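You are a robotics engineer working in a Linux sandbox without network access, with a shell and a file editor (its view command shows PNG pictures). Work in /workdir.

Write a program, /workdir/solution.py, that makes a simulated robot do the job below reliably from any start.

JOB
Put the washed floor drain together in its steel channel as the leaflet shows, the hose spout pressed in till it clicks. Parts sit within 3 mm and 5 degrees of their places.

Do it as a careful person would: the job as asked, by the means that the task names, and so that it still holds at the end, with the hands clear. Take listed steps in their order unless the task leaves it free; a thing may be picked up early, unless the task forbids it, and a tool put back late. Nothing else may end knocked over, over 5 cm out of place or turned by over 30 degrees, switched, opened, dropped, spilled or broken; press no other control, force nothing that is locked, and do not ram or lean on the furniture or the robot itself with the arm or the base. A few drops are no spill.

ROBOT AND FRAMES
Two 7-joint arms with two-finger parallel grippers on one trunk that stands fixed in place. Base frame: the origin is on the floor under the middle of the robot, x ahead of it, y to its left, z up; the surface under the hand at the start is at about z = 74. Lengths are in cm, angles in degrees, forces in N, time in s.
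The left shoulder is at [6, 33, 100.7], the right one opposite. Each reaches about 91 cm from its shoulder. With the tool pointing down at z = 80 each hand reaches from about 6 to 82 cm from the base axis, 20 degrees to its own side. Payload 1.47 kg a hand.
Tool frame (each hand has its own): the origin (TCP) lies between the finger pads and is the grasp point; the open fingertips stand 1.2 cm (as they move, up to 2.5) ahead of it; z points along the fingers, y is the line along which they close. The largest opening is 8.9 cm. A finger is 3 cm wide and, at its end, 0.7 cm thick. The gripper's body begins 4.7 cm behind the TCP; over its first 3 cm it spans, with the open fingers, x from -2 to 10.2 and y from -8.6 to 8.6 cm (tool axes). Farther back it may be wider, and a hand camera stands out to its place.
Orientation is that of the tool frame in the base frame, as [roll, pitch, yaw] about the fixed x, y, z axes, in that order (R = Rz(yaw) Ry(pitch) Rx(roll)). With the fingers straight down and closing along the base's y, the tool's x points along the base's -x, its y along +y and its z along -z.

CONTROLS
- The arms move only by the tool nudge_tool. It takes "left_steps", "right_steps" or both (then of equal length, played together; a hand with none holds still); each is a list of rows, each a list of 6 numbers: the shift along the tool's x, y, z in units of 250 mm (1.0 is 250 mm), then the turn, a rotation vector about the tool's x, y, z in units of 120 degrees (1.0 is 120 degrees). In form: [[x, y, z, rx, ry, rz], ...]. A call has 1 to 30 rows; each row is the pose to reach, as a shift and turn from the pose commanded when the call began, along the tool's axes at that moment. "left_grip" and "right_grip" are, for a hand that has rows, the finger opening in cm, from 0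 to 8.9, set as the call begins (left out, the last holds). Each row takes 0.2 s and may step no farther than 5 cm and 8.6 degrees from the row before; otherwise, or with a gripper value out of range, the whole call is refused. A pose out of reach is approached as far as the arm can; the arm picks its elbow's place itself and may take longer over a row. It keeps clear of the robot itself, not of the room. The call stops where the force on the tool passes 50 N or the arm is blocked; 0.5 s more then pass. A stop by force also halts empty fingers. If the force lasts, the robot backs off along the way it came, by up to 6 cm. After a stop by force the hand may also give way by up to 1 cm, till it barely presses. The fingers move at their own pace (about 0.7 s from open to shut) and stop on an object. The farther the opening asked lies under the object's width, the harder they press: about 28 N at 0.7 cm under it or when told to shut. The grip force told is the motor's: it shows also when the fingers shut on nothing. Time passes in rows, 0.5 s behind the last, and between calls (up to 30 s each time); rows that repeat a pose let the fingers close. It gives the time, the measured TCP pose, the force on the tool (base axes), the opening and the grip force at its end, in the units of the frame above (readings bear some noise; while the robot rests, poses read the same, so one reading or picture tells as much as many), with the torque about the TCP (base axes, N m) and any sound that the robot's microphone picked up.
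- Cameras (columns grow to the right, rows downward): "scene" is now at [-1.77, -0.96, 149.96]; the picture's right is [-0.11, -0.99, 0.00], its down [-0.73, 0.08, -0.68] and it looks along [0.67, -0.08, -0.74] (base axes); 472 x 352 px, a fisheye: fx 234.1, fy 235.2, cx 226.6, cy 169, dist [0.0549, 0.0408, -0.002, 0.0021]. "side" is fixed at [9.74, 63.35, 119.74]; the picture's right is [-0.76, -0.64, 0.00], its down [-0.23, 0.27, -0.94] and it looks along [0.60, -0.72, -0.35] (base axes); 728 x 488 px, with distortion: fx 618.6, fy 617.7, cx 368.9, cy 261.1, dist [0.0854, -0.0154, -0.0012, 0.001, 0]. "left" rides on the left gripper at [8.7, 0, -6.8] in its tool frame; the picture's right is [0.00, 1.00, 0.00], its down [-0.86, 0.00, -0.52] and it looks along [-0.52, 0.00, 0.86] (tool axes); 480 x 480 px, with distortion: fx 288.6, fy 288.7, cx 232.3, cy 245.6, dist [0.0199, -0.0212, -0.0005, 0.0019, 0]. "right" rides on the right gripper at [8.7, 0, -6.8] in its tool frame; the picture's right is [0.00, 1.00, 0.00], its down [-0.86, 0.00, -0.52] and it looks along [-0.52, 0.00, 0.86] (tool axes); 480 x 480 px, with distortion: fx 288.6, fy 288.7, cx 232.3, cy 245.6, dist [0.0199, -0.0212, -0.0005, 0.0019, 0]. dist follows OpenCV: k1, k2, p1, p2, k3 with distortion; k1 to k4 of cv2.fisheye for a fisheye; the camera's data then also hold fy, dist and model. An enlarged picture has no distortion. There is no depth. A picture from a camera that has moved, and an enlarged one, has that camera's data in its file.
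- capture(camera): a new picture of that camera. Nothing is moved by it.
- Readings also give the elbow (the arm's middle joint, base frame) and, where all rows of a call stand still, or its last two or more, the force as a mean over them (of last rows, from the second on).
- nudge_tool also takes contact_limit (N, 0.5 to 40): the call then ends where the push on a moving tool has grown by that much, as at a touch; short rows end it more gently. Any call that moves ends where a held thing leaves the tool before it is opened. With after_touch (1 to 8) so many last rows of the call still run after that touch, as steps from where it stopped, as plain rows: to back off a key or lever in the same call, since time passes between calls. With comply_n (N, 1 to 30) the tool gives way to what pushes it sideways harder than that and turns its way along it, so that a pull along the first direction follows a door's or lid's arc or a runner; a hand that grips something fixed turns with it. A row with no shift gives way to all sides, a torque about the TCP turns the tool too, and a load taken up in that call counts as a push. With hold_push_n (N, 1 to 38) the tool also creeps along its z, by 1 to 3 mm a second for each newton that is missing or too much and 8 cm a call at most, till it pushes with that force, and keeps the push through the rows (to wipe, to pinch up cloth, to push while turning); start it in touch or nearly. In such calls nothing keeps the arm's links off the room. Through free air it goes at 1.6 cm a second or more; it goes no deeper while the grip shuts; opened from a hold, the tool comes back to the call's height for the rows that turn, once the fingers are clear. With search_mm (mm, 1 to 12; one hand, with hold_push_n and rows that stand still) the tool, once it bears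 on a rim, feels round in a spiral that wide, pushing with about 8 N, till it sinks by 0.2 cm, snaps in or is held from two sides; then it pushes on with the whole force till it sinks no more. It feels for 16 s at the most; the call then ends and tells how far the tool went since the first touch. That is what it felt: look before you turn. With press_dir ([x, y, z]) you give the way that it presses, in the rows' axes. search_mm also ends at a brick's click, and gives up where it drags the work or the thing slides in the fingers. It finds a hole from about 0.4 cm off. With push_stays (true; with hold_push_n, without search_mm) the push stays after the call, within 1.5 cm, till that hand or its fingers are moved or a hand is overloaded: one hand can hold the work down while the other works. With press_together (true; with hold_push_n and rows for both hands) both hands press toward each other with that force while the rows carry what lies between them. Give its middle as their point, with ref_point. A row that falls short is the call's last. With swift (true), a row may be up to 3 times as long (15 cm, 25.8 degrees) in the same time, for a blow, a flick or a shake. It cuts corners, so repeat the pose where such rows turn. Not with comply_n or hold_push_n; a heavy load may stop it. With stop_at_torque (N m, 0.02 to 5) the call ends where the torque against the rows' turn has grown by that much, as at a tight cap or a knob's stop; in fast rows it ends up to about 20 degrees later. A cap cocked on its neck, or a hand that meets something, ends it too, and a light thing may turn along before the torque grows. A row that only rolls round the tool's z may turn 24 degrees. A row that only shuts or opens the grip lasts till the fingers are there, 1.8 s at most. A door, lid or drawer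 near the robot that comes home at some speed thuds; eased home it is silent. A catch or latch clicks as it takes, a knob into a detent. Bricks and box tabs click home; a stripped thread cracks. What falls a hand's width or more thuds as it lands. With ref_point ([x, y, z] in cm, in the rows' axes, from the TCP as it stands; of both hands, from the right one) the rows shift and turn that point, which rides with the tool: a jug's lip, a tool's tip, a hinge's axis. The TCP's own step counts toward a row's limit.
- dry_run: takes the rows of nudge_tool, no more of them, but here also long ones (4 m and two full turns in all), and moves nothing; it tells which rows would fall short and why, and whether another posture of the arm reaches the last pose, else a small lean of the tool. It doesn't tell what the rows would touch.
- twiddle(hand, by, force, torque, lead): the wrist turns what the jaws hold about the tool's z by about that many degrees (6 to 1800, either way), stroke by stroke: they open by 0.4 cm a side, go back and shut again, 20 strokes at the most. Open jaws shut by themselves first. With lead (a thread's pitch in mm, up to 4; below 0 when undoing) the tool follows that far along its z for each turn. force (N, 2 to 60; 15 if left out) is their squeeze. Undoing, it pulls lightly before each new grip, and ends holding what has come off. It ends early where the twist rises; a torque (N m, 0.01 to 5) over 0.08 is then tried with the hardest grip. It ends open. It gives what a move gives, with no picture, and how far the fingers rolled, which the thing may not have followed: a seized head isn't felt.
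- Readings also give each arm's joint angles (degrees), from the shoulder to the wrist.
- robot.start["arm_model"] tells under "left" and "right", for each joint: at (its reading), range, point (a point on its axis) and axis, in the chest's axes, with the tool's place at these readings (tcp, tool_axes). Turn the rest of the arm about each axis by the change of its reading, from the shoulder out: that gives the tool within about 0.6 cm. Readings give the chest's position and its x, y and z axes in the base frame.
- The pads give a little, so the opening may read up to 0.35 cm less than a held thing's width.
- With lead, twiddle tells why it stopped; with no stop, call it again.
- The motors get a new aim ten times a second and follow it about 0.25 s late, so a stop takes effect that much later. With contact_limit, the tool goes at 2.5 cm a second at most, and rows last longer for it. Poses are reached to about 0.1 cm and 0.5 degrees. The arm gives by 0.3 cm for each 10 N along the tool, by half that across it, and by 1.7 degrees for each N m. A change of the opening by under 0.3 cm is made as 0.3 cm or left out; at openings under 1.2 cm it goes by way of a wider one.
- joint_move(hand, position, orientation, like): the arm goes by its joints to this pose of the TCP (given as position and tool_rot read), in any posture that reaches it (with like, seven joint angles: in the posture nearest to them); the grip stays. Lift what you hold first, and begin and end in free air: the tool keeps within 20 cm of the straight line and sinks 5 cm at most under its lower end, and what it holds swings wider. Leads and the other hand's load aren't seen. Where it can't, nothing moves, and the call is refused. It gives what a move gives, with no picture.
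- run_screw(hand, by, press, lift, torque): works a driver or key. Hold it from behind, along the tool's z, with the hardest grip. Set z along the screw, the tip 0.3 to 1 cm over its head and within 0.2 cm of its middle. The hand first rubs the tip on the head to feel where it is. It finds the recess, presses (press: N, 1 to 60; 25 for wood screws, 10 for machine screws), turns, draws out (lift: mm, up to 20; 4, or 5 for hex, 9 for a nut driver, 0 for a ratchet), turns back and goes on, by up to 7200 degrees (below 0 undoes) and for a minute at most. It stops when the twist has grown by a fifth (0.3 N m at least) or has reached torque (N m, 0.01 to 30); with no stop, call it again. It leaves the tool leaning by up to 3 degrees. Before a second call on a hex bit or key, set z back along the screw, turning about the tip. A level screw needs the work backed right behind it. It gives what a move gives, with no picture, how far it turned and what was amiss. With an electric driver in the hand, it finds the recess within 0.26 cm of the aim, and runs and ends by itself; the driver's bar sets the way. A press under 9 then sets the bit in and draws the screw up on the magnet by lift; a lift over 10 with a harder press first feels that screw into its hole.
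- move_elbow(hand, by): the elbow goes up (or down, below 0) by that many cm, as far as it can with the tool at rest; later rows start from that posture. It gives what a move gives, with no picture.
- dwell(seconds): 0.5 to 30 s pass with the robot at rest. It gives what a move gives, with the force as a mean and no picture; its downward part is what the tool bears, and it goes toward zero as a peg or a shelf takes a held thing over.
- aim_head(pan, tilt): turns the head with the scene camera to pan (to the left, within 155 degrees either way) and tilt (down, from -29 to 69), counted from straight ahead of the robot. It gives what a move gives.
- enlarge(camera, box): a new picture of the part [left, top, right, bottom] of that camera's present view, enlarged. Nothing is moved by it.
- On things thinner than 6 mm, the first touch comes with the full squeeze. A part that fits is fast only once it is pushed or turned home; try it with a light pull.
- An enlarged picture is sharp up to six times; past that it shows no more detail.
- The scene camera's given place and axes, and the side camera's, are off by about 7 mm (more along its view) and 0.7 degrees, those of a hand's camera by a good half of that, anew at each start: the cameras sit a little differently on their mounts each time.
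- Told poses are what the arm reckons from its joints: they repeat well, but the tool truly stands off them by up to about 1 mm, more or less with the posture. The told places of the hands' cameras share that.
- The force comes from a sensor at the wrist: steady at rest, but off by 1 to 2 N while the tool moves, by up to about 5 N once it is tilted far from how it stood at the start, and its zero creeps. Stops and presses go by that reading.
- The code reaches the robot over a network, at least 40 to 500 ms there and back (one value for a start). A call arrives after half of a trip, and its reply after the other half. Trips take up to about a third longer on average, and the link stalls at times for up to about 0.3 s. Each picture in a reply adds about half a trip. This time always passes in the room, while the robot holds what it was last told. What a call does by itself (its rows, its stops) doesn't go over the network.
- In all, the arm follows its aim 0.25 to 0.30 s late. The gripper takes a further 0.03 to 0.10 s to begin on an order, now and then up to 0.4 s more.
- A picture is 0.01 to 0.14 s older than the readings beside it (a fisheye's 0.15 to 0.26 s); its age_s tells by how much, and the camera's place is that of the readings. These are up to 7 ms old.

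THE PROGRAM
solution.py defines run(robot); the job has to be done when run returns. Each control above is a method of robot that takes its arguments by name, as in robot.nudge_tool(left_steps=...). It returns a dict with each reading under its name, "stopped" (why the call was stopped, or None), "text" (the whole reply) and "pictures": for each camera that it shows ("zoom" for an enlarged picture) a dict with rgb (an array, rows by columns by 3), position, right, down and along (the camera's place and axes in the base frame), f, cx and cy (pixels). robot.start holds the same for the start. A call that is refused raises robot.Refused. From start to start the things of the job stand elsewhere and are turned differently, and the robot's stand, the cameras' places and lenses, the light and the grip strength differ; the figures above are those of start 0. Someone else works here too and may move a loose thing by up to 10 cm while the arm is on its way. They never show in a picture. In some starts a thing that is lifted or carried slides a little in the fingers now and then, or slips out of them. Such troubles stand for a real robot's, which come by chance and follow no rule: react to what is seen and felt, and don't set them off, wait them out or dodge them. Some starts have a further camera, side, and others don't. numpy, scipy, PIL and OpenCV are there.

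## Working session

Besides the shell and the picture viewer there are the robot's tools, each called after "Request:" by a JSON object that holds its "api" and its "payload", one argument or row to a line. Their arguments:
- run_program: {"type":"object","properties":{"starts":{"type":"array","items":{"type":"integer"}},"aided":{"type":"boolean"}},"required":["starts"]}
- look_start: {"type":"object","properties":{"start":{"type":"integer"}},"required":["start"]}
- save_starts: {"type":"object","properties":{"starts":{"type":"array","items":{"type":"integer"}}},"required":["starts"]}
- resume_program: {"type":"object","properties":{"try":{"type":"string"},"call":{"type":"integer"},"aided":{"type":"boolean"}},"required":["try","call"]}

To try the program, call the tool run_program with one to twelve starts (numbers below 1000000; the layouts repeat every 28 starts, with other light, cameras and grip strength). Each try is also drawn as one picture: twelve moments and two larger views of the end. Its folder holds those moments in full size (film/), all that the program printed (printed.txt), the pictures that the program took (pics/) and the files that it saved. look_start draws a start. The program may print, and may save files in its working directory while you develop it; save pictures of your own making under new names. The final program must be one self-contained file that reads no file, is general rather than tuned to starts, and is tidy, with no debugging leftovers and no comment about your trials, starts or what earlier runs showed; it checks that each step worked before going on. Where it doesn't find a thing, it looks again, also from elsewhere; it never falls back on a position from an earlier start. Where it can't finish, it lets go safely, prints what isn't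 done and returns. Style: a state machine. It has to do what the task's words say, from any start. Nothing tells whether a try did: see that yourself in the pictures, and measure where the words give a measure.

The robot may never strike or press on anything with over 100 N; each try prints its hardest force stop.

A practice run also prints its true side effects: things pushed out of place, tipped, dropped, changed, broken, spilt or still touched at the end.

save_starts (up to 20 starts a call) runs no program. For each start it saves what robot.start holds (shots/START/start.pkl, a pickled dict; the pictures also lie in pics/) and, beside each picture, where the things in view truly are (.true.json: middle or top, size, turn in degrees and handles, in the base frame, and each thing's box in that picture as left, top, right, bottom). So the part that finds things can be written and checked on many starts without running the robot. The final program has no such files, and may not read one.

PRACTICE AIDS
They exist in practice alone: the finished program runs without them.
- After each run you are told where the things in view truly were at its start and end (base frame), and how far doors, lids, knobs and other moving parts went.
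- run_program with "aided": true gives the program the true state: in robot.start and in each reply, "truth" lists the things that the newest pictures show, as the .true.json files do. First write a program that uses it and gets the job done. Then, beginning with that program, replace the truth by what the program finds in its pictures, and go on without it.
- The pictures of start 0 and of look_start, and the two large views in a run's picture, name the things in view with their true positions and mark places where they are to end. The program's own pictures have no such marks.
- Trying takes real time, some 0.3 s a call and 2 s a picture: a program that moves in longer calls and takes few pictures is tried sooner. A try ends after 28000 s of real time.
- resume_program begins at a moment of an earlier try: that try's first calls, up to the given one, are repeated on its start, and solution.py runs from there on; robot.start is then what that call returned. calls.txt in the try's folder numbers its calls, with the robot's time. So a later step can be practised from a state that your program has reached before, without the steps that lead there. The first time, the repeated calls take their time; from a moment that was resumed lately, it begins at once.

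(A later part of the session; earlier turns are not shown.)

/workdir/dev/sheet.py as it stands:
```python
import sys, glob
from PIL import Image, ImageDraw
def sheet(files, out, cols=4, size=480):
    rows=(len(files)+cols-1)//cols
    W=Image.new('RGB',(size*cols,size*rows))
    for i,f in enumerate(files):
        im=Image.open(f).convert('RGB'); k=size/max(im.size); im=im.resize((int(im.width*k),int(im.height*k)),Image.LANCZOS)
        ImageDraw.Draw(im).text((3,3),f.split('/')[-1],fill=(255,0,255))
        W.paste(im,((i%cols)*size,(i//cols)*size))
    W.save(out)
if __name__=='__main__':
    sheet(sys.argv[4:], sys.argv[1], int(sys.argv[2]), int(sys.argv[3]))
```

Request:
{"api": "run_program", "payload": {
  "starts": [19,22]
}}

```text
start 19: the program ran to its end; ended at 1434 s after 657 calls; force stops 0; side effects: none; picture: runs/039_start19/film.png
truly, at the start (base frame, cm): drain channel middle [66.5, -10.3, 79.3], turned 122.0 degrees; drain seal middle [89.0, 8.9, 75.2], turned -95.0 degrees; odour trap middle [53.1, 34.4, 76.7], turned -66.0 degrees; dip tube middle [73.0, 10.1, 76.4], turned -79.0 degrees; hair basket middle [70.4, 23.2, 75.4], turned 112.0 degrees; hair comb middle [67.1, -32.5, 75.1], turned 71.0 degrees; hair comb middle [59.2, -48.0, 75.1], turned 32.0 degrees; drain grate middle [90.2, -44.2, 75.0], turned -151.0 degrees; hose spout middle [69.5, -44.7, 75.8], turned -34.0 degrees
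truly, at the end (base frame, cm): drain channel middle [69.7, -18.6, 79.3], turned 124.0 degrees; drain seal middle [69.8, -18.5, 78.9], turned 15.0 degrees; odour trap middle [69.7, -18.6, 78.4], turned -68.0 degrees; dip tube middle [69.8, -18.6, 79.4], turned -73.0 degrees; hair basket middle [69.7, -18.6, 82.5], turned 119.0 degrees; hair comb middle [74.6, -25.9, 82.6], turned 124.0 degrees; hair comb middle [64.9, -11.2, 82.6], turned 124.0 degrees; drain grate middle [69.8, -18.5, 85.0], turned -56.0 degrees; hose spout middle [69.8, -18.5, 87.7], turned 66.0 degrees
SEAT: the channel is not where it was
PUT_DOWN: the seal has slipped out of the fingers
The seal sits within 0.6 mm and 0.1 degrees of its place.
The odour trap sits within 0.6 mm and 0.2 degrees of its place.
The dip tube sits within 0.8 mm and 0.4 degrees of its place.
The hair basket sits within 0.6 mm and 0.6 degrees of its place.
The hair comb sits within 0.5 mm and 1.0 degrees of its place.
The hair comb sits within 0.6 mm and 0.3 degrees of its place.
PICK: the grate has slipped out of the fingers
PICK: the grate has slipped out of the fingers
The grate sits within 2.2 mm and 0.6 degrees of its place.
The hose spout sits within 0.3 mm and 0.1 degrees of its place.
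The drain is put together.
real 1671 s, calls 657, pictures 183

start 22: the program ran to its end; ended at 960 s after 460 calls; force stops 0; side effects: none; picture: runs/039_start22/film.png
truly, at the start (base frame, cm): drain channel middle [61.1, 10.8, 79.3], turned 4.0 degrees; drain seal middle [61.0, 25.4, 75.2], turned 45.0 degrees; odour trap middle [62.4, 40.4, 76.7], turned -18.0 degrees; dip tube middle [52.2, 40.9, 76.4], turned -33.0 degrees; hair basket middle [78.2, 27.7, 75.4], turned -110.0 degrees; hair comb middle [59.6, -12.7, 75.1], turned 45.0 degrees; hair comb middle [48.5, -37.9, 75.1], turned -4.0 degrees; drain grate middle [80.5, -30.8, 75.0], turned 21.0 degrees; hose spout middle [55.3, -26.1, 75.8], turned 175.0 degrees
truly, at the end (base frame, cm): drain channel middle [61.1, 10.9, 79.3], turned 4.0 degrees; drain seal middle [61.2, 10.8, 78.9], turned 17.0 degrees; odour trap middle [61.2, 10.9, 78.4], turned 13.0 degrees; dip tube middle [61.2, 10.8, 79.4], turned -43.0 degrees; hair basket middle [61.2, 10.9, 82.5], turned -116.0 degrees; hair comb middle [52.3, 10.3, 82.6], turned -176.0 degrees; hair comb middle [69.9, 11.6, 82.6], turned 4.0 degrees; drain grate middle [61.2, 10.8, 85.0], turned 4.0 degrees; hose spout middle [61.2, 10.8, 87.7], turned -61.0 degrees
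PICK: the seal is not where it was
The seal sits within 0.6 mm and 0.7 degrees of its place.
The odour trap sits within 0.9 mm and 0.7 degrees of its place.
The dip tube sits within 1.0 mm and 0.7 degrees of its place.
The hair basket sits within 1.2 mm and 1.0 degrees of its place.
The hair comb sits within 0.9 mm and 1.0 degrees of its place.
The hair comb sits within 1.1 mm and 1.8 degrees of its place.
The grate sits within 0.8 mm and 0.5 degrees of its place.
The hose spout sits within 0.2 mm and 0.1 degrees of its place.
The drain is put together.
real 1175 s, calls 460, pictures 136
```

```bash
cd /workdir/runs/039_start19 && grep -n -E "^[A-Z]|TROUBLE|->|table" log.txt | cut -c1-230 | head -120
```

```text
1:PREPARE  real 0 call 0
6:SURVEY  real 8 call 4
21:CALIBRATE  real 30 call 19
61:  table 73.96963075010112 [('left', array([ 0.34, -0.17,  0.69]), array([-0.18, -0.18,  0.09]), array([ 0.  , -0.01, -0.02])), ('right', array([-0.01, -0.65, -0.26]), array([ 0.12, -0.08,  0.02]), array([0., 0., 0.]))]
63:TAKE_STOCK  real 122 call 59
64:NEXT_PART  real 153 call 59
65:FIND seal real 153 call 59
72:PLAN seal real 183 call 65
73:  -> DRAW_NEAR left cost 2.68 grip [-1.39  0.4   3.07] lean 41 w 8.9
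74:DRAW_NEAR seal real 186 call 65
82:FIND seal real 208 call 72
89:PLAN seal real 220 call 78
90:  -> PICK left cost 3.04 grip [-1.02 -2.18  3.67] lean 30 w 1.4
91:PICK seal real 221 call 78
105:INSPECT seal real 246 call 91
106:  -> SEAT left cost 1.19 grip [ 1.63 -1.53  3.65] lean 28 w 1.4
108:SEAT seal real 247 call 92
113:  TROUBLE the channel is not where it was
115:RECOVER seal real 259 call 97
123:INSPECT seal real 285 call 104
124:  -> PUT_DOWN left cost 6.51 grip [ 1.63 -1.52  3.96] lean 24 w 1.4
126:PUT_DOWN seal real 291 call 105
138:FIND seal real 327 call 116
141:SEARCH seal real 332 call 118
145:FIND seal real 346 call 121
148:SEARCH seal real 356 call 123
154:FIND seal real 372 call 128
160:SEARCH seal real 385 call 133
161:TAKE_STOCK seal real 385 call 133
169:FIND seal real 421 call 140
176:PLAN seal real 448 call 146
177:  -> PICK left cost 6.92 grip [-0.38 -1.93 -1.03] lean 165 w 0.9
178:PICK seal real 453 call 146
190:INSPECT seal real 479 call 157
191:  -> PUT_DOWN left cost 12.13 grip [ 1.73 -0.25 -1.01] lean 164 w 0.9
193:PUT_DOWN seal real 482 call 158
196:  TROUBLE the seal has slipped out of the fingers
197:RECOVER seal real 491 call 160
207:FIND seal real 510 call 169
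208:SEARCH seal real 510 call 169
212:FIND seal real 519 call 172
218:PLAN seal real 531 call 177
219:  -> PICK left cost 6.40 grip [-0.67 -1.93 -1.25] lean 158 w 0.9
220:PICK seal real 537 call 177
231:INSPECT seal real 562 call 187
232:  -> HAND_OVER left cost 6.40 grip [-1.99 -1.01  3.64] lean 15 w 1.4
234:HAND_OVER seal real 565 call 188
251:INSPECT seal real 626 call 204
252:  -> SEAT right cost 1.53 grip [-1.89 -0.98  3.59] lean 15 w 1.4
254:SEAT seal real 628 call 205
270:CHECK seal real 667 call 220
277:PRESS seal real 678 call 226
287:CHECK seal real 704 call 235
293:PRESS seal real 711 call 240
302:CHECK seal real 730 call 248
308:NEXT_PART seal real 737 call 253
309:FIND odour trap real 737 call 253
319:PLAN odour trap real 753 call 262
320:  -> PICK right cost 3.35 grip [-0.27  0.    6.76] lean 30 w 5.4
321:PICK odour trap real 762 call 262
337:INSPECT odour trap real 796 call 277
338:  -> SEAT right cost 0.93 grip [-0.3  -0.15  6.89] lean 30 w 5.4
340:SEAT odour trap real 797 call 278
355:CHECK odour trap real 842 call 292
361:NEXT_PART odour trap real 851 call 297
362:FIND dip tube real 851 call 297
373:PLAN dip tube real 871 call 307
374:  -> PICK right cost 2.08 grip [-1.39  0.    6.02] lean 22 w 5.2
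375:PICK dip tube real 877 call 307
390:INSPECT dip tube real 908 call 321
391:  -> SEAT right cost 0.52 grip [ 1.15 -0.82  6.07] lean 22 w 5.2
393:SEAT dip tube real 910 call 322
405:CHECK dip tube real 943 call 333
411:NEXT_PART dip tube real 951 call 338
412:FIND hair basket real 951 call 338
423:PLAN hair basket real 971 call 348
424:  -> PICK left cost 3.05 grip [-0.97  0.    3.04] lean 30 w 5.4
425:PICK hair basket real 978 call 348
438:INSPECT hair basket real 1003 call 360
439:  -> SEAT left cost 1.36 grip [-0.7  -0.73  2.99] lean 31 w 5.4
441:SEAT hair basket real 1004 call 361
454:CHECK hair basket real 1038 call 373
462:NEXT_PART hair basket real 1048 call 380
463:FIND hair comb real 1048 call 380
474:PLAN hair comb real 1070 call 390
475:  -> PICK right cost 5.12 grip [-0.   -1.91  3.35] lean 22 w 1.4
476:PICK hair comb real 1072 call 390
487:INSPECT hair comb real 1092 call 400
488:  -> SEAT right cost 0.46 grip [0.02 1.91 3.36] lean 22 w 1.4
490:SEAT hair comb real 1094 call 401
503:CHECK hair comb real 1120 call 413
509:NEXT_PART hair comb real 1126 call 418
510:FIND hair comb real 1126 call 418
516:PLAN hair comb real 1137 call 423
517:  -> PICK right cost 0.21 grip [-0.   0.   3.2] lean 0 w 1.4
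518:PICK hair comb real 1137 call 423
528:INSPECT hair comb real 1154 call 432
529:  -> SEAT right cost 0.74 grip [-0.04 -0.04  3.33] lean 1 w 1.4
531:SEAT hair comb real 1155 call 433
545:CHECK hair comb real 1197 call 446
551:NEXT_PART hair comb real 1205 call 451
552:REVIEW grate real 1205 call 451
558:FIND grate real 1216 call 456
566:PLAN grate real 1231 call 463
567:  -> PICK right cost 4.51 grip [ 0.54 -0.54  3.52] lean 38 w 4
568:PICK grate real 1234 call 463
578:  TROUBLE the grate has slipped out of the fingers
579:RECOVER grate real 1256 call 472
586:FIND grate real 1267 call 478
587:SEARCH grate real 1267 call 478
590:FIND grate real 1271 call 480
597:PLAN grate real 1279 call 486
598:  -> PICK right cost 4.89 grip [ 0.85 -0.23  3.27] lean 45 w 4
599:PICK grate real 1280 call 486
610:  TROUBLE the grate has slipped out of the fingers
611:RECOVER grate real 1295 call 496
618:FIND grate real 1303 call 502
619:SEARCH grate real 1303 call 502
623:FIND grate real 1308 call 505
630:PLAN grate real 1322 call 511
```

```bash
cd /workdir/runs/039_start19 && sed -n '65,218p' log.txt | cut -c1-250
```

```text
FIND seal real 153 call 59
  c60 nudge l n9 t156 [79.73 25.2  94.4 ] F [0.1 0.  0.1] w 8.88 0.0 q [-12  44  14  71  40  51 -86] 
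    v12 J1.91 J0.92 J0.84 J0.53 J0.87 J0.98 J0.73 J0.83 0.59 0.25 0.25 J2.43 J1.83 J1.72 
  c62 nudge l n10 t159 [74.37 10.91 88.98] F [-0.1 -0.1  0. ] w 8.88 0.2 q [ 31  46 -19  68  11  54   2] 
  c63 nudge l n10 t162 [73.08 -0.41 94.37] F [-0.4 -0.2  0.3] w 8.88 0.0 q [ 62  56 -46  66  -5  49  70] 
  c64 move_ l n0 t163 [73.06 -0.49 94.37] F [-0.4 -0.2  0.1] w 8.88 0.1 q [ 40  47  -6  64 -44  58  87] 
    v13 0.50 0.15 0.23 J2.44 J1.17 J1.70 
PLAN seal real 183 call 65
  -> DRAW_NEAR left cost 2.68 grip [-1.39  0.4   3.07] lean 41 w 8.9
DRAW_NEAR seal real 186 call 65
  c66 nudge l n10 t170 [87.68  9.44 89.76] F [-0.2 -0.1  0. ] w 8.88 0.1 q [  6  65  21  49 -29  29  13] 
  c67 nudge l n16 L6 t174 [87.68  9.34 83.39] F [-0.2 -0.2  0. ] w 8.88 0.2 q [  7  71  18  48 -30  23  14] 
  c68 nudge l n16 L6 t178 [87.68  9.29 77.  ] F [0. 0. 0.] w 8.88 0.0 q [  8  80  18  41 -29  20  13] 
  c69 nudge l n4 t180 [87.69  9.32 77.  ] F [-0.2 -0.4  0.5] w 4.51 2.0 q [  8  80  18  41 -29  20  13] 
  c70 nudge l n15 L8 t183 [81.96 11.04 77.03] F [-0.1 -0.4  0.2] w 4.85 0.8 q [  6  62  10  74 -37   5  27] 
  c71 nudge l n4 t185 [81.96 11.04 77.03] F [-0.2 -0.1  0.2] w 8.83 0.0 q [  6  62  10  74 -37   5  27] 
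  c72 nudge l n4 t187 [81.92 10.97 81.05] F [-0.3 -0.2  0.3] w 8.83 0.0 q [  5  57  12  76 -36   8  26] 
FIND seal real 208 call 72
  c73 nudge l n5 t188 [81.89 10.95 87.75] F [-0.3 -0.3  0. ] w 8.83 0.2 q [  2  50  17  78 -34  14  22] 
  c74 nudge l n11 t191 [67.31  1.23 94.36] F [-0.2 -0.4  0.4] w 8.83 0.0 q [ 44  34  -8  84 -48  53  95] 
    v14 0.61 0.21 0.18 0.61 0.23 0.15 J2.42 J1.54 J1.79 J2.42 J1.81 J1.77 
  c76 nudge l n11 t196 [73.31  6.31 89.24] F [-0.2 -0.3  0. ] w 8.83 0.1 q [ 25  43  -1  72 -12  49 116] 
  c77 nudge l n11 t199 [81.29 13.42 90.  ] F [-0.2  0.   0. ] w 8.83 0.0 q [  8  51   6  63  18  42 135] 
    v15 0.61 0.62 0.13 0.22 J2.46 J2.46 J1.22 J1.73 
PLAN seal real 220 call 78
  -> PICK left cost 3.04 grip [-1.02 -2.18  3.67] lean 30 w 1.4
PICK seal real 221 call 78
  c79 nudge l n10 t203 [81.53 11.91 90.02] F [-0.1  0.1  0.2] w 3.24 0.0 q [ 3 52 16 62  2 40 82] 
  c80 nudge l n9 t206 [81.76 10.48 90.24] F [-0.3 -0.1  0.3] w 3.24 0.2 q [  1  54  24  61 -11  40  33] 
  c81 nudge l n9 t208 [81.82  9.28 90.51] F [-0.1  0.   0. ] w 3.24 0.1 q [ -1  56  30  60 -22  41  -9] 
  c82 move_ l n0 t209 [81.78  9.24 90.51] F [-0.2 -0.3 -0.1] w 3.24 0.0 q [  2  55  25  60 -16  40 -12] 
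    v16 0.64 
  c84 nudge l n20 L6 t214 [81.88  9.32 80.48] F [-0.1 -0.1  0.3] w 3.24 0.1 q [  3  63  22  62 -17  29 -11] 
    v17 0.50 
  c86 nudge l n10 L6 t217 [81.81  9.15 77.65] F [-0.1 -0.2  0.3] w 3.24 0.1 q [  3  66  21  62 -17  26 -10] 
    v18 0.49 
  c88 nudge l n2 t218 [81.81  9.16 77.64] F [ 0.  -0.5  0.2] w 3.24 0.0 q [  4  65  20  62 -18  26  -9] 
  c89 nudge l n4 t220 [81.81  9.16 77.66] F [-0.1 -0.6  0.5] w 1.51 26.6 q [  4  65  20  62 -18  26  -9] 
  c90 nudge l n6 L12 t222 [81.89  9.19 79.63] F [ 0.  -0.2 -0.3] w 1.51 26.4 q [  4  63  21  62 -17  28  -9] 
  c91 nudge l n7 t224 [81.85  9.12 90.48] F [-0.2 -0.3 -0.3] w 1.51 26.6 q [  3  54  22  60 -15  39  -9] 
INSPECT seal real 246 call 91
  -> SEAT left cost 1.19 grip [ 1.63 -1.53  3.65] lean 28 w 1.4
    v19 0.57 
SEAT seal real 247 call 92
  c93 nudge l n8 t227 [71.63 -2.77 91.73] F [-0.3  0.2 -0.1] w 1.51 26.4 q [  5  50  34  66 -13  50 -30] 
  c94 move_ l n0 t228 [71.63 -2.85 91.7 ] F [-0.3 -0.2 -0.3] w 1.51 26.5 q [ 10  48  24  66  -4  49 -35] 
  c95 nudge l n8 t231 [64.34 -9.86 90.44] F [-0.1 -0.1 -0.4] w 1.44 23.9 q [  9  47  33  73  -1  48 -49] 
  c96 move_ l n0 t232 [64.35 -9.85 90.44] F [-0.3  0.  -0.2] w 1.44 24.1 q [ 14  45  25  73   8  48 -54] 
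  TROUBLE the channel is not where it was
    v20 0.09 
RECOVER seal real 259 call 97
  c98 nudge l n11 t235 [ 66.75   6.84 100.86] F [-0.2  0.2 -0.4] w 1.44 23.4 q [-15  34  36  81  28  61 -89] 
  c99 move_ l n0 t236 [ 66.74   6.86 100.87] F [-0.2  0.1 -0.4] w 1.44 24.0 q [ -6  32  23  81  36  64 -93] 
    v21 0.50 0.09 J1.99 J0.50 0.49 
  c101 nudge l n11 t241 [62.14 -3.29 95.13] F [ 0.  -0.5 -0.3] w 1.44 24.1 q [ 23  37   8  70  10  68 -29] 
  c102 nudge l n11 t244 [ 58.45 -13.05  95.29] F [-0.2 -0.2  0. ] w 1.44 23.8 q [ 51  44  -9  60 -11  70  32] 
  c103 nudge l n11 t247 [ 52.91 -23.5  100.75] F [-0.4 -0.6 -0.3] w 1.44 23.9 q [ 74  50 -24  53 -27  69  82] 
    v22 0.25 0.33 0.53 J0.99 J1.67 J2.14 0.54 0.51 
INSPECT seal real 285 call 104
  -> PUT_DOWN left cost 6.51 grip [ 1.63 -1.52  3.96] lean 24 w 1.4
    v23 0.65 
PUT_DOWN seal real 291 call 105
  c106 nudge l n12 t255 [ 54.82 -10.45  94.81] F [-0.2 -0.2  0.3] w 1.39 23.8 q [ 53  34  -8  76 -13  65  25] 
  c107 nudge l n12 t258 [49.38 -0.72 91.92] F [-0.1 -0.1  0. ] w 1.39 23.4 q [ 33  17   3 104   8  59 -41] 
  c108 nudge l n11 t260 [42.37  5.55 90.78] F [-0.3  0.1 -0.3] w 1.39 23.9 q [  22    2    6  127   29   55 -102] 
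  c109 nudge l n24 L5 t266 [42.42  5.56 78.89] F [-0.1  0.1 -0.3] w 1.39 23.8 q [  21   16    8  131   36   39 -112] 
  c110 nudge l n8 L4 t268 [42.29  5.52 77.92] F [-0.6  0.5  0.3] w 1.39 23.9 q [  21   18    8  131   37   38 -113] row 8 (left hand): TOUCH; the commanded pose now lies on the row's line, as far along as t
  c111 nudge l n4 t270 [42.4   5.54 77.94] F [-0.1 -0.2  0.2] w 2.23 0.1 q [  21   18    8  130   37   38 -113] 
  c112 nudge l n2 t271 [42.68  5.35 77.94] F [-0.3  0.2  0.1] w 2.23 0.0 q [  21   18    8  130   36   38 -112] 
  c113 nudge l n4 t273 [42.68  5.35 77.93] F [-0.2  0.1 -0.1] w 3.05 0.0 q [  21   18    8  130   36   38 -112] 
  c114 nudge l n3 t274 [42.7   5.35 80.86] F [-0.1 -0.1 -0.2] w 3.05 0.0 q [  21   14    8  130   34   42 -110] 
    v24 0.03 0.14 
  c116 nudge l n6 t276 [42.77  5.4  90.71] F [-0.2  0.  -0.2] w 3.05 0.1 q [  20    3    7  126   29   56 -102] 
FIND seal real 327 call 116
  c117 nudge l n9 t279 [43.67  3.8  90.49] F [-0.5 -0.2  0.1] w 3.05 0.0 q [ 31   6  13 122 -20  54 -79] 
    v25 0.02 0.02 0.02 0.02 0.01 0.01 J0.15 J0.09 J0.07 J0.08 J0.05 J0.02 
SEARCH seal real 332 call 118
  c119 nudge l n11 t283 [48.19  3.41 94.81] F [-0.6 -0.2 -0.2] w 3.05 0.1 q [ 31  16   7  98  -7  74 -27] 
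  c120 nudge l n10 t286 [49.93  2.37 99.21] F [-0.6 -0.2 -0.1] w 3.05 0.0 q [31 25  2 78  4 91 17] 
    v26 J0.74 J0.57 J0.69 J0.57 J0.71 J0.54 J0.74 J0.62 J0.61 J0.83 J1.29 J0.98 J1.13 J0.62 
FIND seal real 346 call 121
  c122 nudge l n10 t294 [32.52 -5.39 91.24] F [-0.2  0.   0.1] w 3.05 0.2 q [48 28 11 88 -6 94  0]  heard: thud
    v27 0.28 0.19 0.23 0.24 0.10 0.30 J0.83 J0.65 J0.91 J0.73 J0.48 J0.69 
SEARCH seal real 356 call 123
  c124 nudge l n12 t298 [ 44.37  25.41 103.3 ] F [-0.5  0.3 -0.1] w 3.05 0.0 q [ 19  -8  -8 113   0  86 -20] 
  c125 nudge l n11 t301 [ 30.    50.03 107.94] F [-0.2  0.1 -0.3] w 3.05 0.0 q [ -6 -52 -23 140 -13  76 -21] 
  c126 move_ l n0 t302 [ 29.98  49.95 107.97] F [-0.1 -0.7  0.2] w 3.05 0.0 q [-23 -48 -13 140  -2  75 -32] 
  c127 nudge r n13 t306 [ 57.49 -31.26 100.69] F [ 0.7  0.5 -0.1] w 8.88 0.1 q [ -7  -8  -1 130  57  43 -92] 
    v28 J1.72 J1.50 J1.41 J1.30 J1.22 J1.22 J1.13 J1.13 J1.06 J1.00 J1.24 J0.96 J0.97 J0.76 
FIND seal real 372 call 128
  c129 nudge r n6 t314 [ 57.44 -21.02  93.62] F [0.7 0.2 0.2] w 8.88 0.0 q [  -4    8    2  122   57   54 -113] 
    v29 0.27 0.20 0.30 0.20 0.25 0.25 J1.41 J1.03 J1.40 J1.14 J1.39 J1.49 
  c131 nudge r n8 t318 [ 56.97 -12.36  94.49] F [0.8 0.  0. ] w 8.88 0.0 q [   7   16    8  103   23   62 -118] 
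  c132 nudge r n7 t320 [58.16 -7.6  96.83] F [ 0.3  0.6 -0.1] w 8.88 0.1 q [  18   22   10   89   -3   70 -122] 
    v30 0.14 0.14 0.15 0.15 J0.68 J0.77 J0.70 J0.78 
SEARCH seal real 385 call 133
TAKE_STOCK seal real 385 call 133
  c134 nudge r n13 t324 [ 59.71 -24.16 105.47] F [ 0.4  0.4 -0.5] w 8.88 0.0 q [  9  -2  -2 111   8  52 -70] 
  c135 nudge r n12 t327 [ 56.03 -37.98 111.11] F [0.4 0.7 0.2] w 8.88 0.0 q [ -3 -20  -6 127  14  39 -27] 
    v31  
  c137 nudge r n11 t330 [ 29.96 -49.94 107.98] F [ 0.6  0.5 -0.3] w 8.88 0.0 q [-20 -49 -15 140  -4  75 -30] 
  c138 move_ r n0 t332 [ 29.99 -49.96 107.96] F [ 0.4  0.5 -0.2] w 8.88 0.1 q [-30 -47  -8 140   3  75 -37] 
  c139 nudge l n12 t335 [ 56.    38.04 111.01] F [-0.4 -0.1  0. ] w 8.88 0.0 q [ -5 -20  -4 127  15  38 -28] 
    v32 0.11 0.23 0.24 0.14 0.16 J1.10 J1.47 J0.95 J1.41 J0.52 J0.74 J0.84 J0.92 J0.71 
FIND seal real 421 call 140
  c141 nudge l n8 t360 [58.39 16.77 99.45] F [0.  0.2 0.1] w 8.88 0.1 q [  5   9   9 104  10  60  14] 
  c142 nudge l n7 t362 [52.59  3.53 90.46] F [-0.1  0.1  0.3] w 8.88 0.1 q [18 28 12 90  5 74 42] 
    v33 0.27 0.17 0.60 0.25 0.18 0.59 J1.91 J1.81 J2.50 J1.94 J1.77 J2.50 
  c144 nudge l n9 t366 [52.42  3.58 90.  ] F [-0.6  0.   0.2] w 8.88 0.0 q [ 18  28  18  90 -10  74  -3] 
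  c145 nudge l n9 t369 [52.69  3.23 90.44] F [-0.1  0.1  0. ] w 8.88 0.1 q [ 18  28  24  91 -23  75 -41] 
    v34 0.58 0.58 0.19 0.20 J2.51 J2.51 J1.77 J1.75 
PLAN seal real 448 call 146
  -> PICK left cost 6.92 grip [-0.38 -1.93 -1.03] lean 165 w 0.9
PICK seal real 453 call 146
  c147 nudge l n8 t378 [52.33  2.72 89.77] F [-0.7  0.1 -0.1] w 2.69 0.1 q [ 20  32  18  85 -10  78  -2] 
  c148 nudge l n7 t380 [52.67  1.47 90.28] F [-0.3  0.2  0.1] w 2.69 0.0 q [21 33 14 81 -1 80 26] 
    v35 0.62 
  c150 nudge l n20 L6 t385 [52.68  1.41 80.31] F [-0.2  0.2 -0.2] w 2.69 0.1 q [22 40 13 87 -2 68 26] 
    v36 0.58 
  c152 nudge l n10 L6 t388 [52.67  1.32 77.43] F [-0.1  0.   0.2] w 2.69 0.0 q [21 43 14 88 -4 64 27] 
    v37 0.54 
  c154 nudge l n2 t389 [52.6   1.31 77.39] F [-0.6  0.1 -0.2] w 2.69 0.1 q [21 43 14 88 -3 64 27] 
  c155 nudge l n4 t391 [52.63  1.33 77.5 ] F [-1.   0.7  2.9] w 1.03 27.6 q [21 43 14 88 -3 64 26] 
  c156 nudge l n6 L12 t393 [52.69  1.36 79.43] F [-0.4  0.3 -0.1] w 1.03 27.6 q [21 41 14 87 -3 66 26] 
  c157 nudge l n7 t395 [52.62  1.33 90.23] F [-0.2  0.  -0.2] w 1.03 27.9 q [20 34 15 81 -2 80 27] 
INSPECT seal real 479 call 157
  -> PUT_DOWN left cost 12.13 grip [ 1.73 -0.25 -1.01] lean 164 w 0.9
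    v38 0.48 
PUT_DOWN seal real 482 call 158
  c159 nudge l n7 t399 [46.95  1.58 90.14] F [-0.4  0.  -0.4] w 1.03 28.3 q [20 26 21 94 -6 77  4] 
  c160 nudge l n7 t401 [42.6   2.89 90.13] F [-0.4  0.2  0. ] w 0.0 22.6 q [ 17  18  25 105  -7  74 -17] row 7 (left hand): the held thing left the tool; the commanded pose is now the measured on heard: thud
  TROUBLE the seal has slipped out of the fingers
RECOVER seal real 491 call 160
  c161 nudge l n4 t403 [42.61  2.9  90.12] F [-0.1  0.3 -0.1] w 0.79 0.1 q [ 17  18  25 105  -7  74 -17] 
  c162 nudge l n8 t406 [50.98 -6.36 93.7 ] F [-0.3 -0.2  0.2] w 0.79 0.0 q [ 35  24  16  95 -32  63  39] 
  c163 nudge l n8 t408 [ 52.44 -18.84 100.81] F [-0.3 -0.3  0.1] w 0.79 0.1 q [ 51  28   9  86 -54  53  86] 
    v39 0.29 0.53 0.53 J1.21 J2.23 J2.23 0.53 
  c165 nudge l n11 t413 [62.45 -5.88 95.55] F [-0.3  0.2 -0.1] w 0.79 0.1 q [ 12  40  31  71 -12  63 -12] 
  c166 move_ l n0 t414 [62.45 -5.88 95.54] F [-0.5 -0.1  0. ] w 0.79 0.0 q [ 17  38  23  71  -6  62 -15] 
  c167 nudge l n10 t417 [ 69.9   -1.34 100.85] F [-0.2  0.   0. ] w 0.79 0.0 q [ -7  49  44  64  11  60 -74] 
  c168 move_ l n0 t418 [ 70.    -1.27 100.85] F [-0.1 -0.2 -0.2] w 0.79 0.1 q [  9  43  13  62  37  66 -85] 
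    v40 0.20 0.23 0.52 J0.91 J1.23 J1.99 0.52 0.53 
FIND seal real 510 call 169
SEARCH seal real 510 call 169
  c170 nudge l n10 t423 [58.51 -0.06 98.99] F [-0.8  0.4 -0.1] w 0.79 0.1 q [ 22  29   1  77  26  76 -20] 
  c171 nudge l n10 t426 [50.09  5.58 99.13] F [-0.4  0.2  0.1] w 0.79 0.0 q [34 18 -8 88 12 85 39] 
    v41 J2.12 J2.39 J0.53 J0.74 J0.60 J0.54 J0.78 J0.60 J2.12 J2.04 J2.39 J2.12 J2.12 J2.39 
FIND seal real 519 call 172
  c173 nudge l n5 t431 [44.11  4.34 90.52] F [ 0.   0.2 -0.1] w 0.79 0.1 q [ 37  13  -5 111  13  68  41] 
    v42 0.22 0.18 0.59 0.23 0.17 0.58 J1.95 J1.84 J2.55 J1.94 J1.74 J2.55 
  c175 nudge l n9 t435 [43.67  4.43 90.17] F [-0.3 -0.4  0.1] w 0.79 0.1 q [ 41  12  -4 111   0  67  -5] 
  c176 nudge l n9 t438 [43.91  4.16 90.49] F [-0.5  0.   0. ] w 0.79 0.0 q [ 41  12   1 111 -13  68 -42] 
    v43 0.57 0.57 0.20 0.21 J2.56 J2.56 J1.89 J1.90 
PLAN seal real 531 call 177
```

```bash
cd /workdir/runs/039_start19 && sed -n '566,700p' log.txt | cut -c1-250
```

```text
PLAN grate real 1231 call 463
  -> PICK right cost 4.51 grip [ 0.54 -0.54  3.52] lean 38 w 4
PICK grate real 1234 call 463
  c464 nudge r n8 t1043 [ 89.46 -43.97  90.23] F [0.9 0.7 0.4] w 5.81 0.0 q [-13  63  14  48 -28  34  23] 
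    v129 0.61 
  c466 nudge r n20 L6 t1048 [ 89.44 -44.02  80.56] F [1.1 0.8 0.4] w 5.81 0.1 q [-12  72  10  47 -29  26  26] 
    v130 0.63 
  c468 nudge r n11 L6 t1051 [ 89.49 -44.05  77.57] F [1.  0.6 0.1] w 5.81 0.1 q [-12  76  10  43 -28  25  25] 
    v131 0.64 
  c470 nudge r n4 t1053 [ 89.49 -44.04  77.56] F [0.7 0.8 0.3] w 3.84 23.2 q [-12  76  10  43 -28  25  25] 
  c471 nudge r n6 L12 t1055 [ 89.52 -44.05  79.57] F [ 1.   0.9 -2.8] w 3.84 23.2 q [-12  73  10  45 -28  26  25] 
  c472 nudge r n7 t1057 [ 89.52 -44.05  90.4 ] F [1.2 0.7 0.2] w 3.0 0.1 q [-14  63  16  46 -30  35  23] row 7 (right hand): the held thing left the tool; the commanded pose is now the measured o heard: thud
  TROUBLE the grate has slipped out of the fingers
RECOVER grate real 1256 call 472
  c473 nudge r n10 t1060 [ 79.87 -32.56  99.87] F [1.4 0.3 0.4] w 3.0 0.1 q [ -7  41  13  61 -11  59  80] 
  c474 nudge r n10 t1063 [ 67.29 -23.42 107.92] F [1.3 0.1 0.4] w 3.0 0.1 q [ -5  22  12  73   8  76 125] 
    v132 0.28 0.50 0.50 J1.00 J1.94 J1.94 0.50 
  c476 nudge r n9 t1067 [ 61.31 -13.97 101.16] F [1.1 0.7 0.3] w 3.0 0.1 q [ 16  20  14  87 -29  74 116] 
  c477 nudge r n8 t1069 [ 57.51  -6.51 100.7 ] F [0.9 0.8 0.1] w 3.0 0.1 q [ 25  18  21  98 -54  75 109] 
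    v133 0.12 0.27 0.45 J0.69 J1.07 J1.71 0.45 0.52 
FIND grate real 1267 call 478
SEARCH grate real 1267 call 478
  c479 nudge r n11 t1074 [ 73.7  -27.86  99.91] F [0.8 1.  0. ] w 3.0 0.1 q [  6  25  10  90 -56  53  90] 
    v134 0.63 J2.11 J2.11 
FIND grate real 1271 call 480
  c481 nudge r n5 t1076 [ 78.41 -33.32  89.89] F [ 1.   0.8 -0.4] w 3.0 0.1 q [  2  39   7  84 -63  44  95] 
    v135 0.62 J2.14 
  c483 nudge r n13 t1080 [ 74.87 -52.44  96.2 ] F [1.1 0.5 0.2] w 3.0 0.0 q [-42  50  40  58 -14  67 -26] 
  c484 move_ r n0 t1081 [ 74.91 -52.45  96.26] F [1.2 0.2 0.2] w 3.0 0.1 q [-29  45  14  58   8  67 -35] 
  c485 nudge r n12 t1085 [ 78.44 -56.21  89.74] F [1.4 0.5 0.4] w 3.0 0.0 q [-42  61  30  53  21  58 -84] 
    v136 0.61 J2.09 
PLAN grate real 1279 call 486
  -> PICK right cost 4.89 grip [ 0.85 -0.23  3.27] lean 45 w 4
PICK grate real 1280 call 486
  c487 nudge r n8 t1089 [ 89.09 -44.53  90.06] F [1.1 0.6 0.2] w 5.81 0.2 q [-18  60  15  55  18  26 -44] 
    v137 0.60 
  c489 nudge r n20 L6 t1094 [ 89.02 -44.59  80.29] F [1.3 0.3 0.4] w 5.81 0.1 q [-19  71  18  52  18  20 -49] 
    v138 0.63 
  c491 nudge r n10 L6 t1097 [ 89.04 -44.55  77.35] F [1.4 0.5 0.4] w 5.81 0.2 q [-18  75  19  50  18  18 -50] 
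    v139 0.64 
  c493 nudge r n2 t1098 [ 89.08 -44.67  77.25] F [1.5 0.9 0.4] w 5.81 0.1 q [-19  75  20  50  18  18 -51] 
  c494 nudge r n4 t1100 [ 89.07 -44.59  77.27] F [2.4 0.7 0.2] w 3.89 23.8 q [-19  75  20  50  18  18 -51] 
  c495 nudge r n6 L12 t1102 [ 89.05 -44.61  79.24] F [ 1.5  0.4 -2.3] w 3.89 23.3 q [-19  72  19  52  18  19 -50] 
  c496 nudge r n7 t1104 [ 89.06 -44.58  88.6 ] F [1.1 0.7 0. ] w 3.0 0.1 q [-19  62  16  56  17  25 -45] row 6 (right hand): the held thing left the tool; the commanded pose is now the measured o
  TROUBLE the grate has slipped out of the fingers
RECOVER grate real 1295 call 496
  c497 nudge r n12 t1107 [ 65.37 -35.87 100.73] F [1.5 0.5 0.4] w 3.0 0.0 q [-51  28  41  91  29  68 -99] 
  c498 move_ r n0 t1108 [ 65.4  -35.83 100.68] F [1.5 0.2 0.3] w 3.0 0.0 q [ -40   25   27   90   36   72 -103] 
    v140 0.22 0.49 J1.06 J1.93 0.49 
  c500 nudge r n8 t1111 [ 64.85 -23.78 101.05] F [ 1.4 -0.2 -0.1] w 3.0 0.1 q [ -21   28   31   78    7   78 -114] 
  c501 nudge r n8 t1114 [ 63.23 -15.04 104.88] F [ 1.2  0.3 -0.1] w 3.0 0.0 q [  -4   29   33   68  -15   87 -124] 
    v141 0.28 0.45 J1.01 J1.76 0.45 0.50 
FIND grate real 1303 call 502
SEARCH grate real 1303 call 502
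  c503 nudge r n11 t1118 [ 69.85 -32.   100.61] F [1.4 0.1 0. ] w 3.0 0.1 q [ -28   28   26   82   16   64 -101] 
  c504 nudge r n11 t1121 [ 69.69 -56.07  99.83] F [1.3 0.4 0.2] w 3.0 0.1 q [-45  26  20  92  42  46 -84] 
    v142 0.60 J2.08 J2.08 
FIND grate real 1308 call 505
  c506 nudge r n5 t1124 [ 78.7  -50.34  93.82] F [1.5 0.6 0.3] w 3.0 0.1 q [-33  41  19  78  37  38 -77] 
    v143 0.60 J1.82 0.62 0.40 0.32 0.27 0.62 J1.82 J1.52 J1.40 J1.28 J1.82 
  c508 nudge r n9 t1130 [ 80.74 -35.33  89.62] F [ 1.2  0.7 -0.1] w 3.0 0.1 q [ 11  48 -18  68   6  46  12] 
  c509 nudge r n8 t1132 [ 83.39 -27.44  93.9 ] F [ 1.   1.  -0.4] w 3.0 0.0 q [ 35  57 -42  63  -6  44  64] 
  c510 move_ r n0 t1134 [ 83.39 -27.48  93.94] F [ 1.3  0.8 -0.5] w 3.0 0.1 q [ 24  52 -22  62 -28  47  75] 
    v144 0.61 J1.79 0.61 0.61 0.61 0.61 J1.79 J1.79 J1.79 J1.79 
PLAN grate real 1322 call 511
  -> PICK right cost 6.79 grip [ 0.45 -0.45  3.36] lean 38 w 4
PICK grate real 1323 call 511
  c512 nudge r n8 t1142 [ 89.29 -43.99  90.19] F [ 1.4  0.9 -0.2] w 5.81 0.1 q [ -9  61   5  50 -15  31  16] 
    v145 0.61 
  c514 nudge r n20 L6 t1146 [ 89.29 -44.15  80.36] F [ 1.3  1.  -0.1] w 5.81 0.0 q [ -9  70   3  49 -15  23  18] 
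    v146 0.63 
  c516 nudge r n10 L6 t1149 [ 89.38 -44.24  77.37] F [1.6 0.7 0.3] w 5.81 0.0 q [ -8  75   2  45 -15  23  17] 
    v147 0.61 
  c518 nudge r n2 t1151 [ 89.25 -44.25  77.44] F [1.4 0.7 0. ] w 5.81 0.0 q [ -8  74   2  47 -15  21  18] 
  c519 nudge r n4 t1152 [ 89.25 -44.26  77.44] F [ 2.   0.6 -0.1] w 3.84 23.0 q [ -9  74   2  47 -15  21  18] 
  c520 nudge r n6 L12 t1154 [ 89.22 -44.28  79.35] F [ 1.5  0.8 -3. ] w 3.84 23.6 q [ -9  72   2  49 -15  22  18] 
  c521 nudge r n7 t1157 [ 89.24 -44.28  90.14] F [ 1.4  0.9 -2.9] w 3.84 23.8 q [ -9  61   4  51 -14  31  15] 
INSPECT grate real 1345 call 521
  -> SEAT right cost 1.05 grip [-0.5   0.47  3.32] lean 38 w 4
    v148 0.59 
SEAT grate real 1347 call 522
  c523 nudge l n12 t1161 [ 57.11  28.65 109.73] F [ 0.1 -0.4 -0.1] w 6.19 0.0 q [  8  -8 -11 113  26  59 -60] 
  c524 nudge l n12 t1164 [ 65.38  -1.87 100.62] F [-0.5  0.1 -0.1] w 6.19 0.1 q [ 18  24   5  91  49  45 -82] 
    v149 0.22 0.26 0.46 J1.06 J1.22 J1.82 0.46 
  c526 nudge l n9 t1168 [ 56.12 -11.18  96.44] F [-0.4 -0.5  0.1] w 6.19 0.0 q [ 57  27 -17  88   1  48  12] 
  c527 nudge l n8 t1170 [ 52.3  -18.84 100.91] F [-0.4 -0.4  0.1] w 6.19 0.1 q [ 88  32 -40  89 -26  41  73] 
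  c528 move_ l n0 t1171 [ 52.31 -18.82 100.82] F [-0.3  0.   0.2] w 6.19 0.1 q [ 81  30 -32  88 -32  43  76] 
    v150 0.22 0.30 0.45 J1.07 J1.70 J1.87 0.45 0.50 
  c530 nudge l n11 t1176 [ 61.8   11.64 103.76] F [-0.2 -0.5  0. ] w 6.19 0.2 q [ 57  10 -33 102 -19  51  43] 
  c531 nudge l n10 t1179 [ 51.71  39.06 107.46] F [-0.1 -0.4  0.2] w 6.19 0.1 q [ 43 -21 -42 118 -21  65  16] 
  c532 move_ l n0 t1180 [ 51.71  39.1  107.48] F [ 0.  -0.3 -0.2] w 6.19 0.0 q [ 30 -18 -31 118 -15  64  12] 
  c533 nudge l n10 t1182 [ 30.06  50.1  108.02] F [-0.3 -0.2  0.2] w 6.19 0.0 q [ 12 -59 -32 138 -25  82  -9] 
  c534 move_ l n0 t1184 [ 30.1  50.1 108.1] F [ 0.1 -0.2  0.1] w 6.19 0.1 q [-42 -46  -1 139  10  76 -44] 
  c535 nudge r n11 t1187 [ 84.24 -39.61 101.1 ] F [ 1.3  0.5 -3.3] w 3.84 22.8 q [-14  45  16  58 -12  47  -3] 
  c536 nudge r n10 t1190 [ 77.11 -28.47  93.59] F [ 1.5  0.2 -2.7] w 3.84 23.6 q [-25  43  35  76  -4  49 -44] 
  c537 move_ r n0 t1191 [ 77.13 -28.39  93.57] F [ 1.6  0.1 -2.9] w 3.84 22.9 q [-19  41  26  76   5  49 -49] 
  c538 nudge r n10 t1194 [ 69.6  -19.23  90.43] F [ 1.6 -0.2 -2.5] w 3.84 23.5 q [-32  41  44  91  14  48 -85] 
  c539 move_ r n0 t1195 [ 69.64 -19.19  90.46] F [ 1.9 -0.1 -2.8] w 3.84 23.3 q [-17  35  25  90  30  52 -94] 
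    v151 0.59 
  c541 nudge r n5 L5 t1198 [ 69.56 -19.23  88.58] F [ 1.7  0.1 -2.6] w 3.84 24.0 q [-18  37  25  91  30  50 -95] 
    v152 0.61 
  c543 nudge r n2 t1201 [ 69.59 -19.13  88.74] F [ 1.9 -0.3 -2.7] w 3.84 23.7 q [-17  37  25  91  30  50 -95] 
  c544 nudge r n14 L4.5 t1204 [ 69.57 -19.15  87.44] F [ 1.9 -0.5 -1.6] w 3.84 22.8 q [-18  38  25  92  31  48 -96] row 12 (right hand): TOUCH; the commanded pose now lies on the row's line, as far along as
  c545 nudge r n4 t1205 [ 69.57 -19.14  87.44] F [1.5 0.1 0.3] w 4.85 0.0 q [-18  38  25  92  31  48 -96] 
  c546 nudge r n3 t1206 [ 69.55 -19.11  90.43] F [1.7 0.3 0.2] w 4.85 0.0 q [-18  35  25  91  30  51 -94] 
    v153 0.59 0.26 
CHECK grate real 1423 call 547
  c548 nudge r n7 t1209 [ 71.48 -34.26  93.32] F [1.6 0.1 0.6] w 4.85 0.1 q [ -31   40   24   79   33   65 -102] 
    v154  
  c550 nudge r n9 t1212 [ 71.8  -26.47  97.02] F [1.5 0.  0.1] w 4.85 0.0 q [ -12   37   21   69    0   70 -118] 
  c551 nudge r n8 t1214 [ 72.31 -21.1  104.83] F [1.3 0.5 0. ] w 4.85 0.0 q [   2   35   19   61  -22   77 -129] 
    v155 0.52 0.63 
NEXT_PART grate real 1431 call 552
FIND hose spout real 1431 call 552
  c553 nudge r n12 t1219 [ 68.85 -41.81  89.38] F [1.6 0.1 0.1] w 4.85 0.0 q [-15  37   9  78  -6  66 -95] 
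    v156 0.13 0.13 0.56 0.13 J0.90 J1.11 J1.99 J0.85 
  c555 nudge r n8 t1222 [ 69.92 -43.37  89.34] F [1.4 0.3 0.3] w 4.85 0.1 q [ -9  39   0  74   0  67 -48] 
  c556 nudge r n8 t1225 [ 70.64 -44.41  89.51] F [1.4 0.2 0. ] w 4.85 0.0 q [ -6  42  -7  69   5  70 -13] 
    v157 0.55 0.12 0.09 0.09 J1.92 J1.02 J0.49 J0.46 
PLAN hose spout real 1441 call 557
  -> PICK right cost 12.07 grip [-0.93  0.    1.3 ] lean 105 w 4.2
PICK hose spout real 1448 call 557
  c558 nudge r n6 t1235 [ 68.27 -44.51  89.75] F [1.5 0.4 0.4] w 6.05 0.1 q [ -1  35 -12  80   8  64  16] 
    v158 0.55 
  c560 nudge r n20 L6 t1240 [ 68.22 -44.45  79.96] F [1.4 0.4 0.1] w 6.05 0.0 q [ -2  42 -11  86   9  52  15] 
    v159 0.64 
  c562 nudge r n10 L6 t1243 [ 68.23 -44.43  76.92] F [1.3 0.5 0.1] w 6.05 0.1 q [ -2  45 -11  86  10  49  15] 
    v160 0.65 
  c564 nudge r n2 t1245 [ 68.22 -44.55  76.97] F [1.3 0.6 0.3] w 6.05 0.1 q [ -2  45 -11  86  10  49  15] 
  c565 nudge r n4 t1246 [ 68.25 -44.56  77.08] F [1.1 0.7 2.8] w 4.03 27.7 q [ -2  45 -11  86  10  49  15] 
  c566 nudge r n6 L12 t1248 [ 68.22 -44.5   79.05] F [ 1.2  0.2 -0.1] w 4.03 27.8 q [ -2  43 -11  86   9  51  15] 
  c567 nudge r n7 t1250 [ 68.18 -44.55  89.86] F [ 1.3  0.2 -0.1] w 4.03 27.7 q [ -2  35 -12  81   7  64  16] 
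INSPECT hose spout real 1466 call 567
  -> PUT_DOWN right cost 12.02 grip [-1.03 -0.02  1.3 ] lean 105 w 4.2
    v161 0.68 
```

```bash
cd /workdir/runs/039_start19 && python /workdir/dev/sheet.py /tmp/s.png 4 400 v019.jpg v023.jpg v024.jpg v025.jpg v026.jpg v027.jpg v033.jpg v038.jpg
```

```text
(no output)
```

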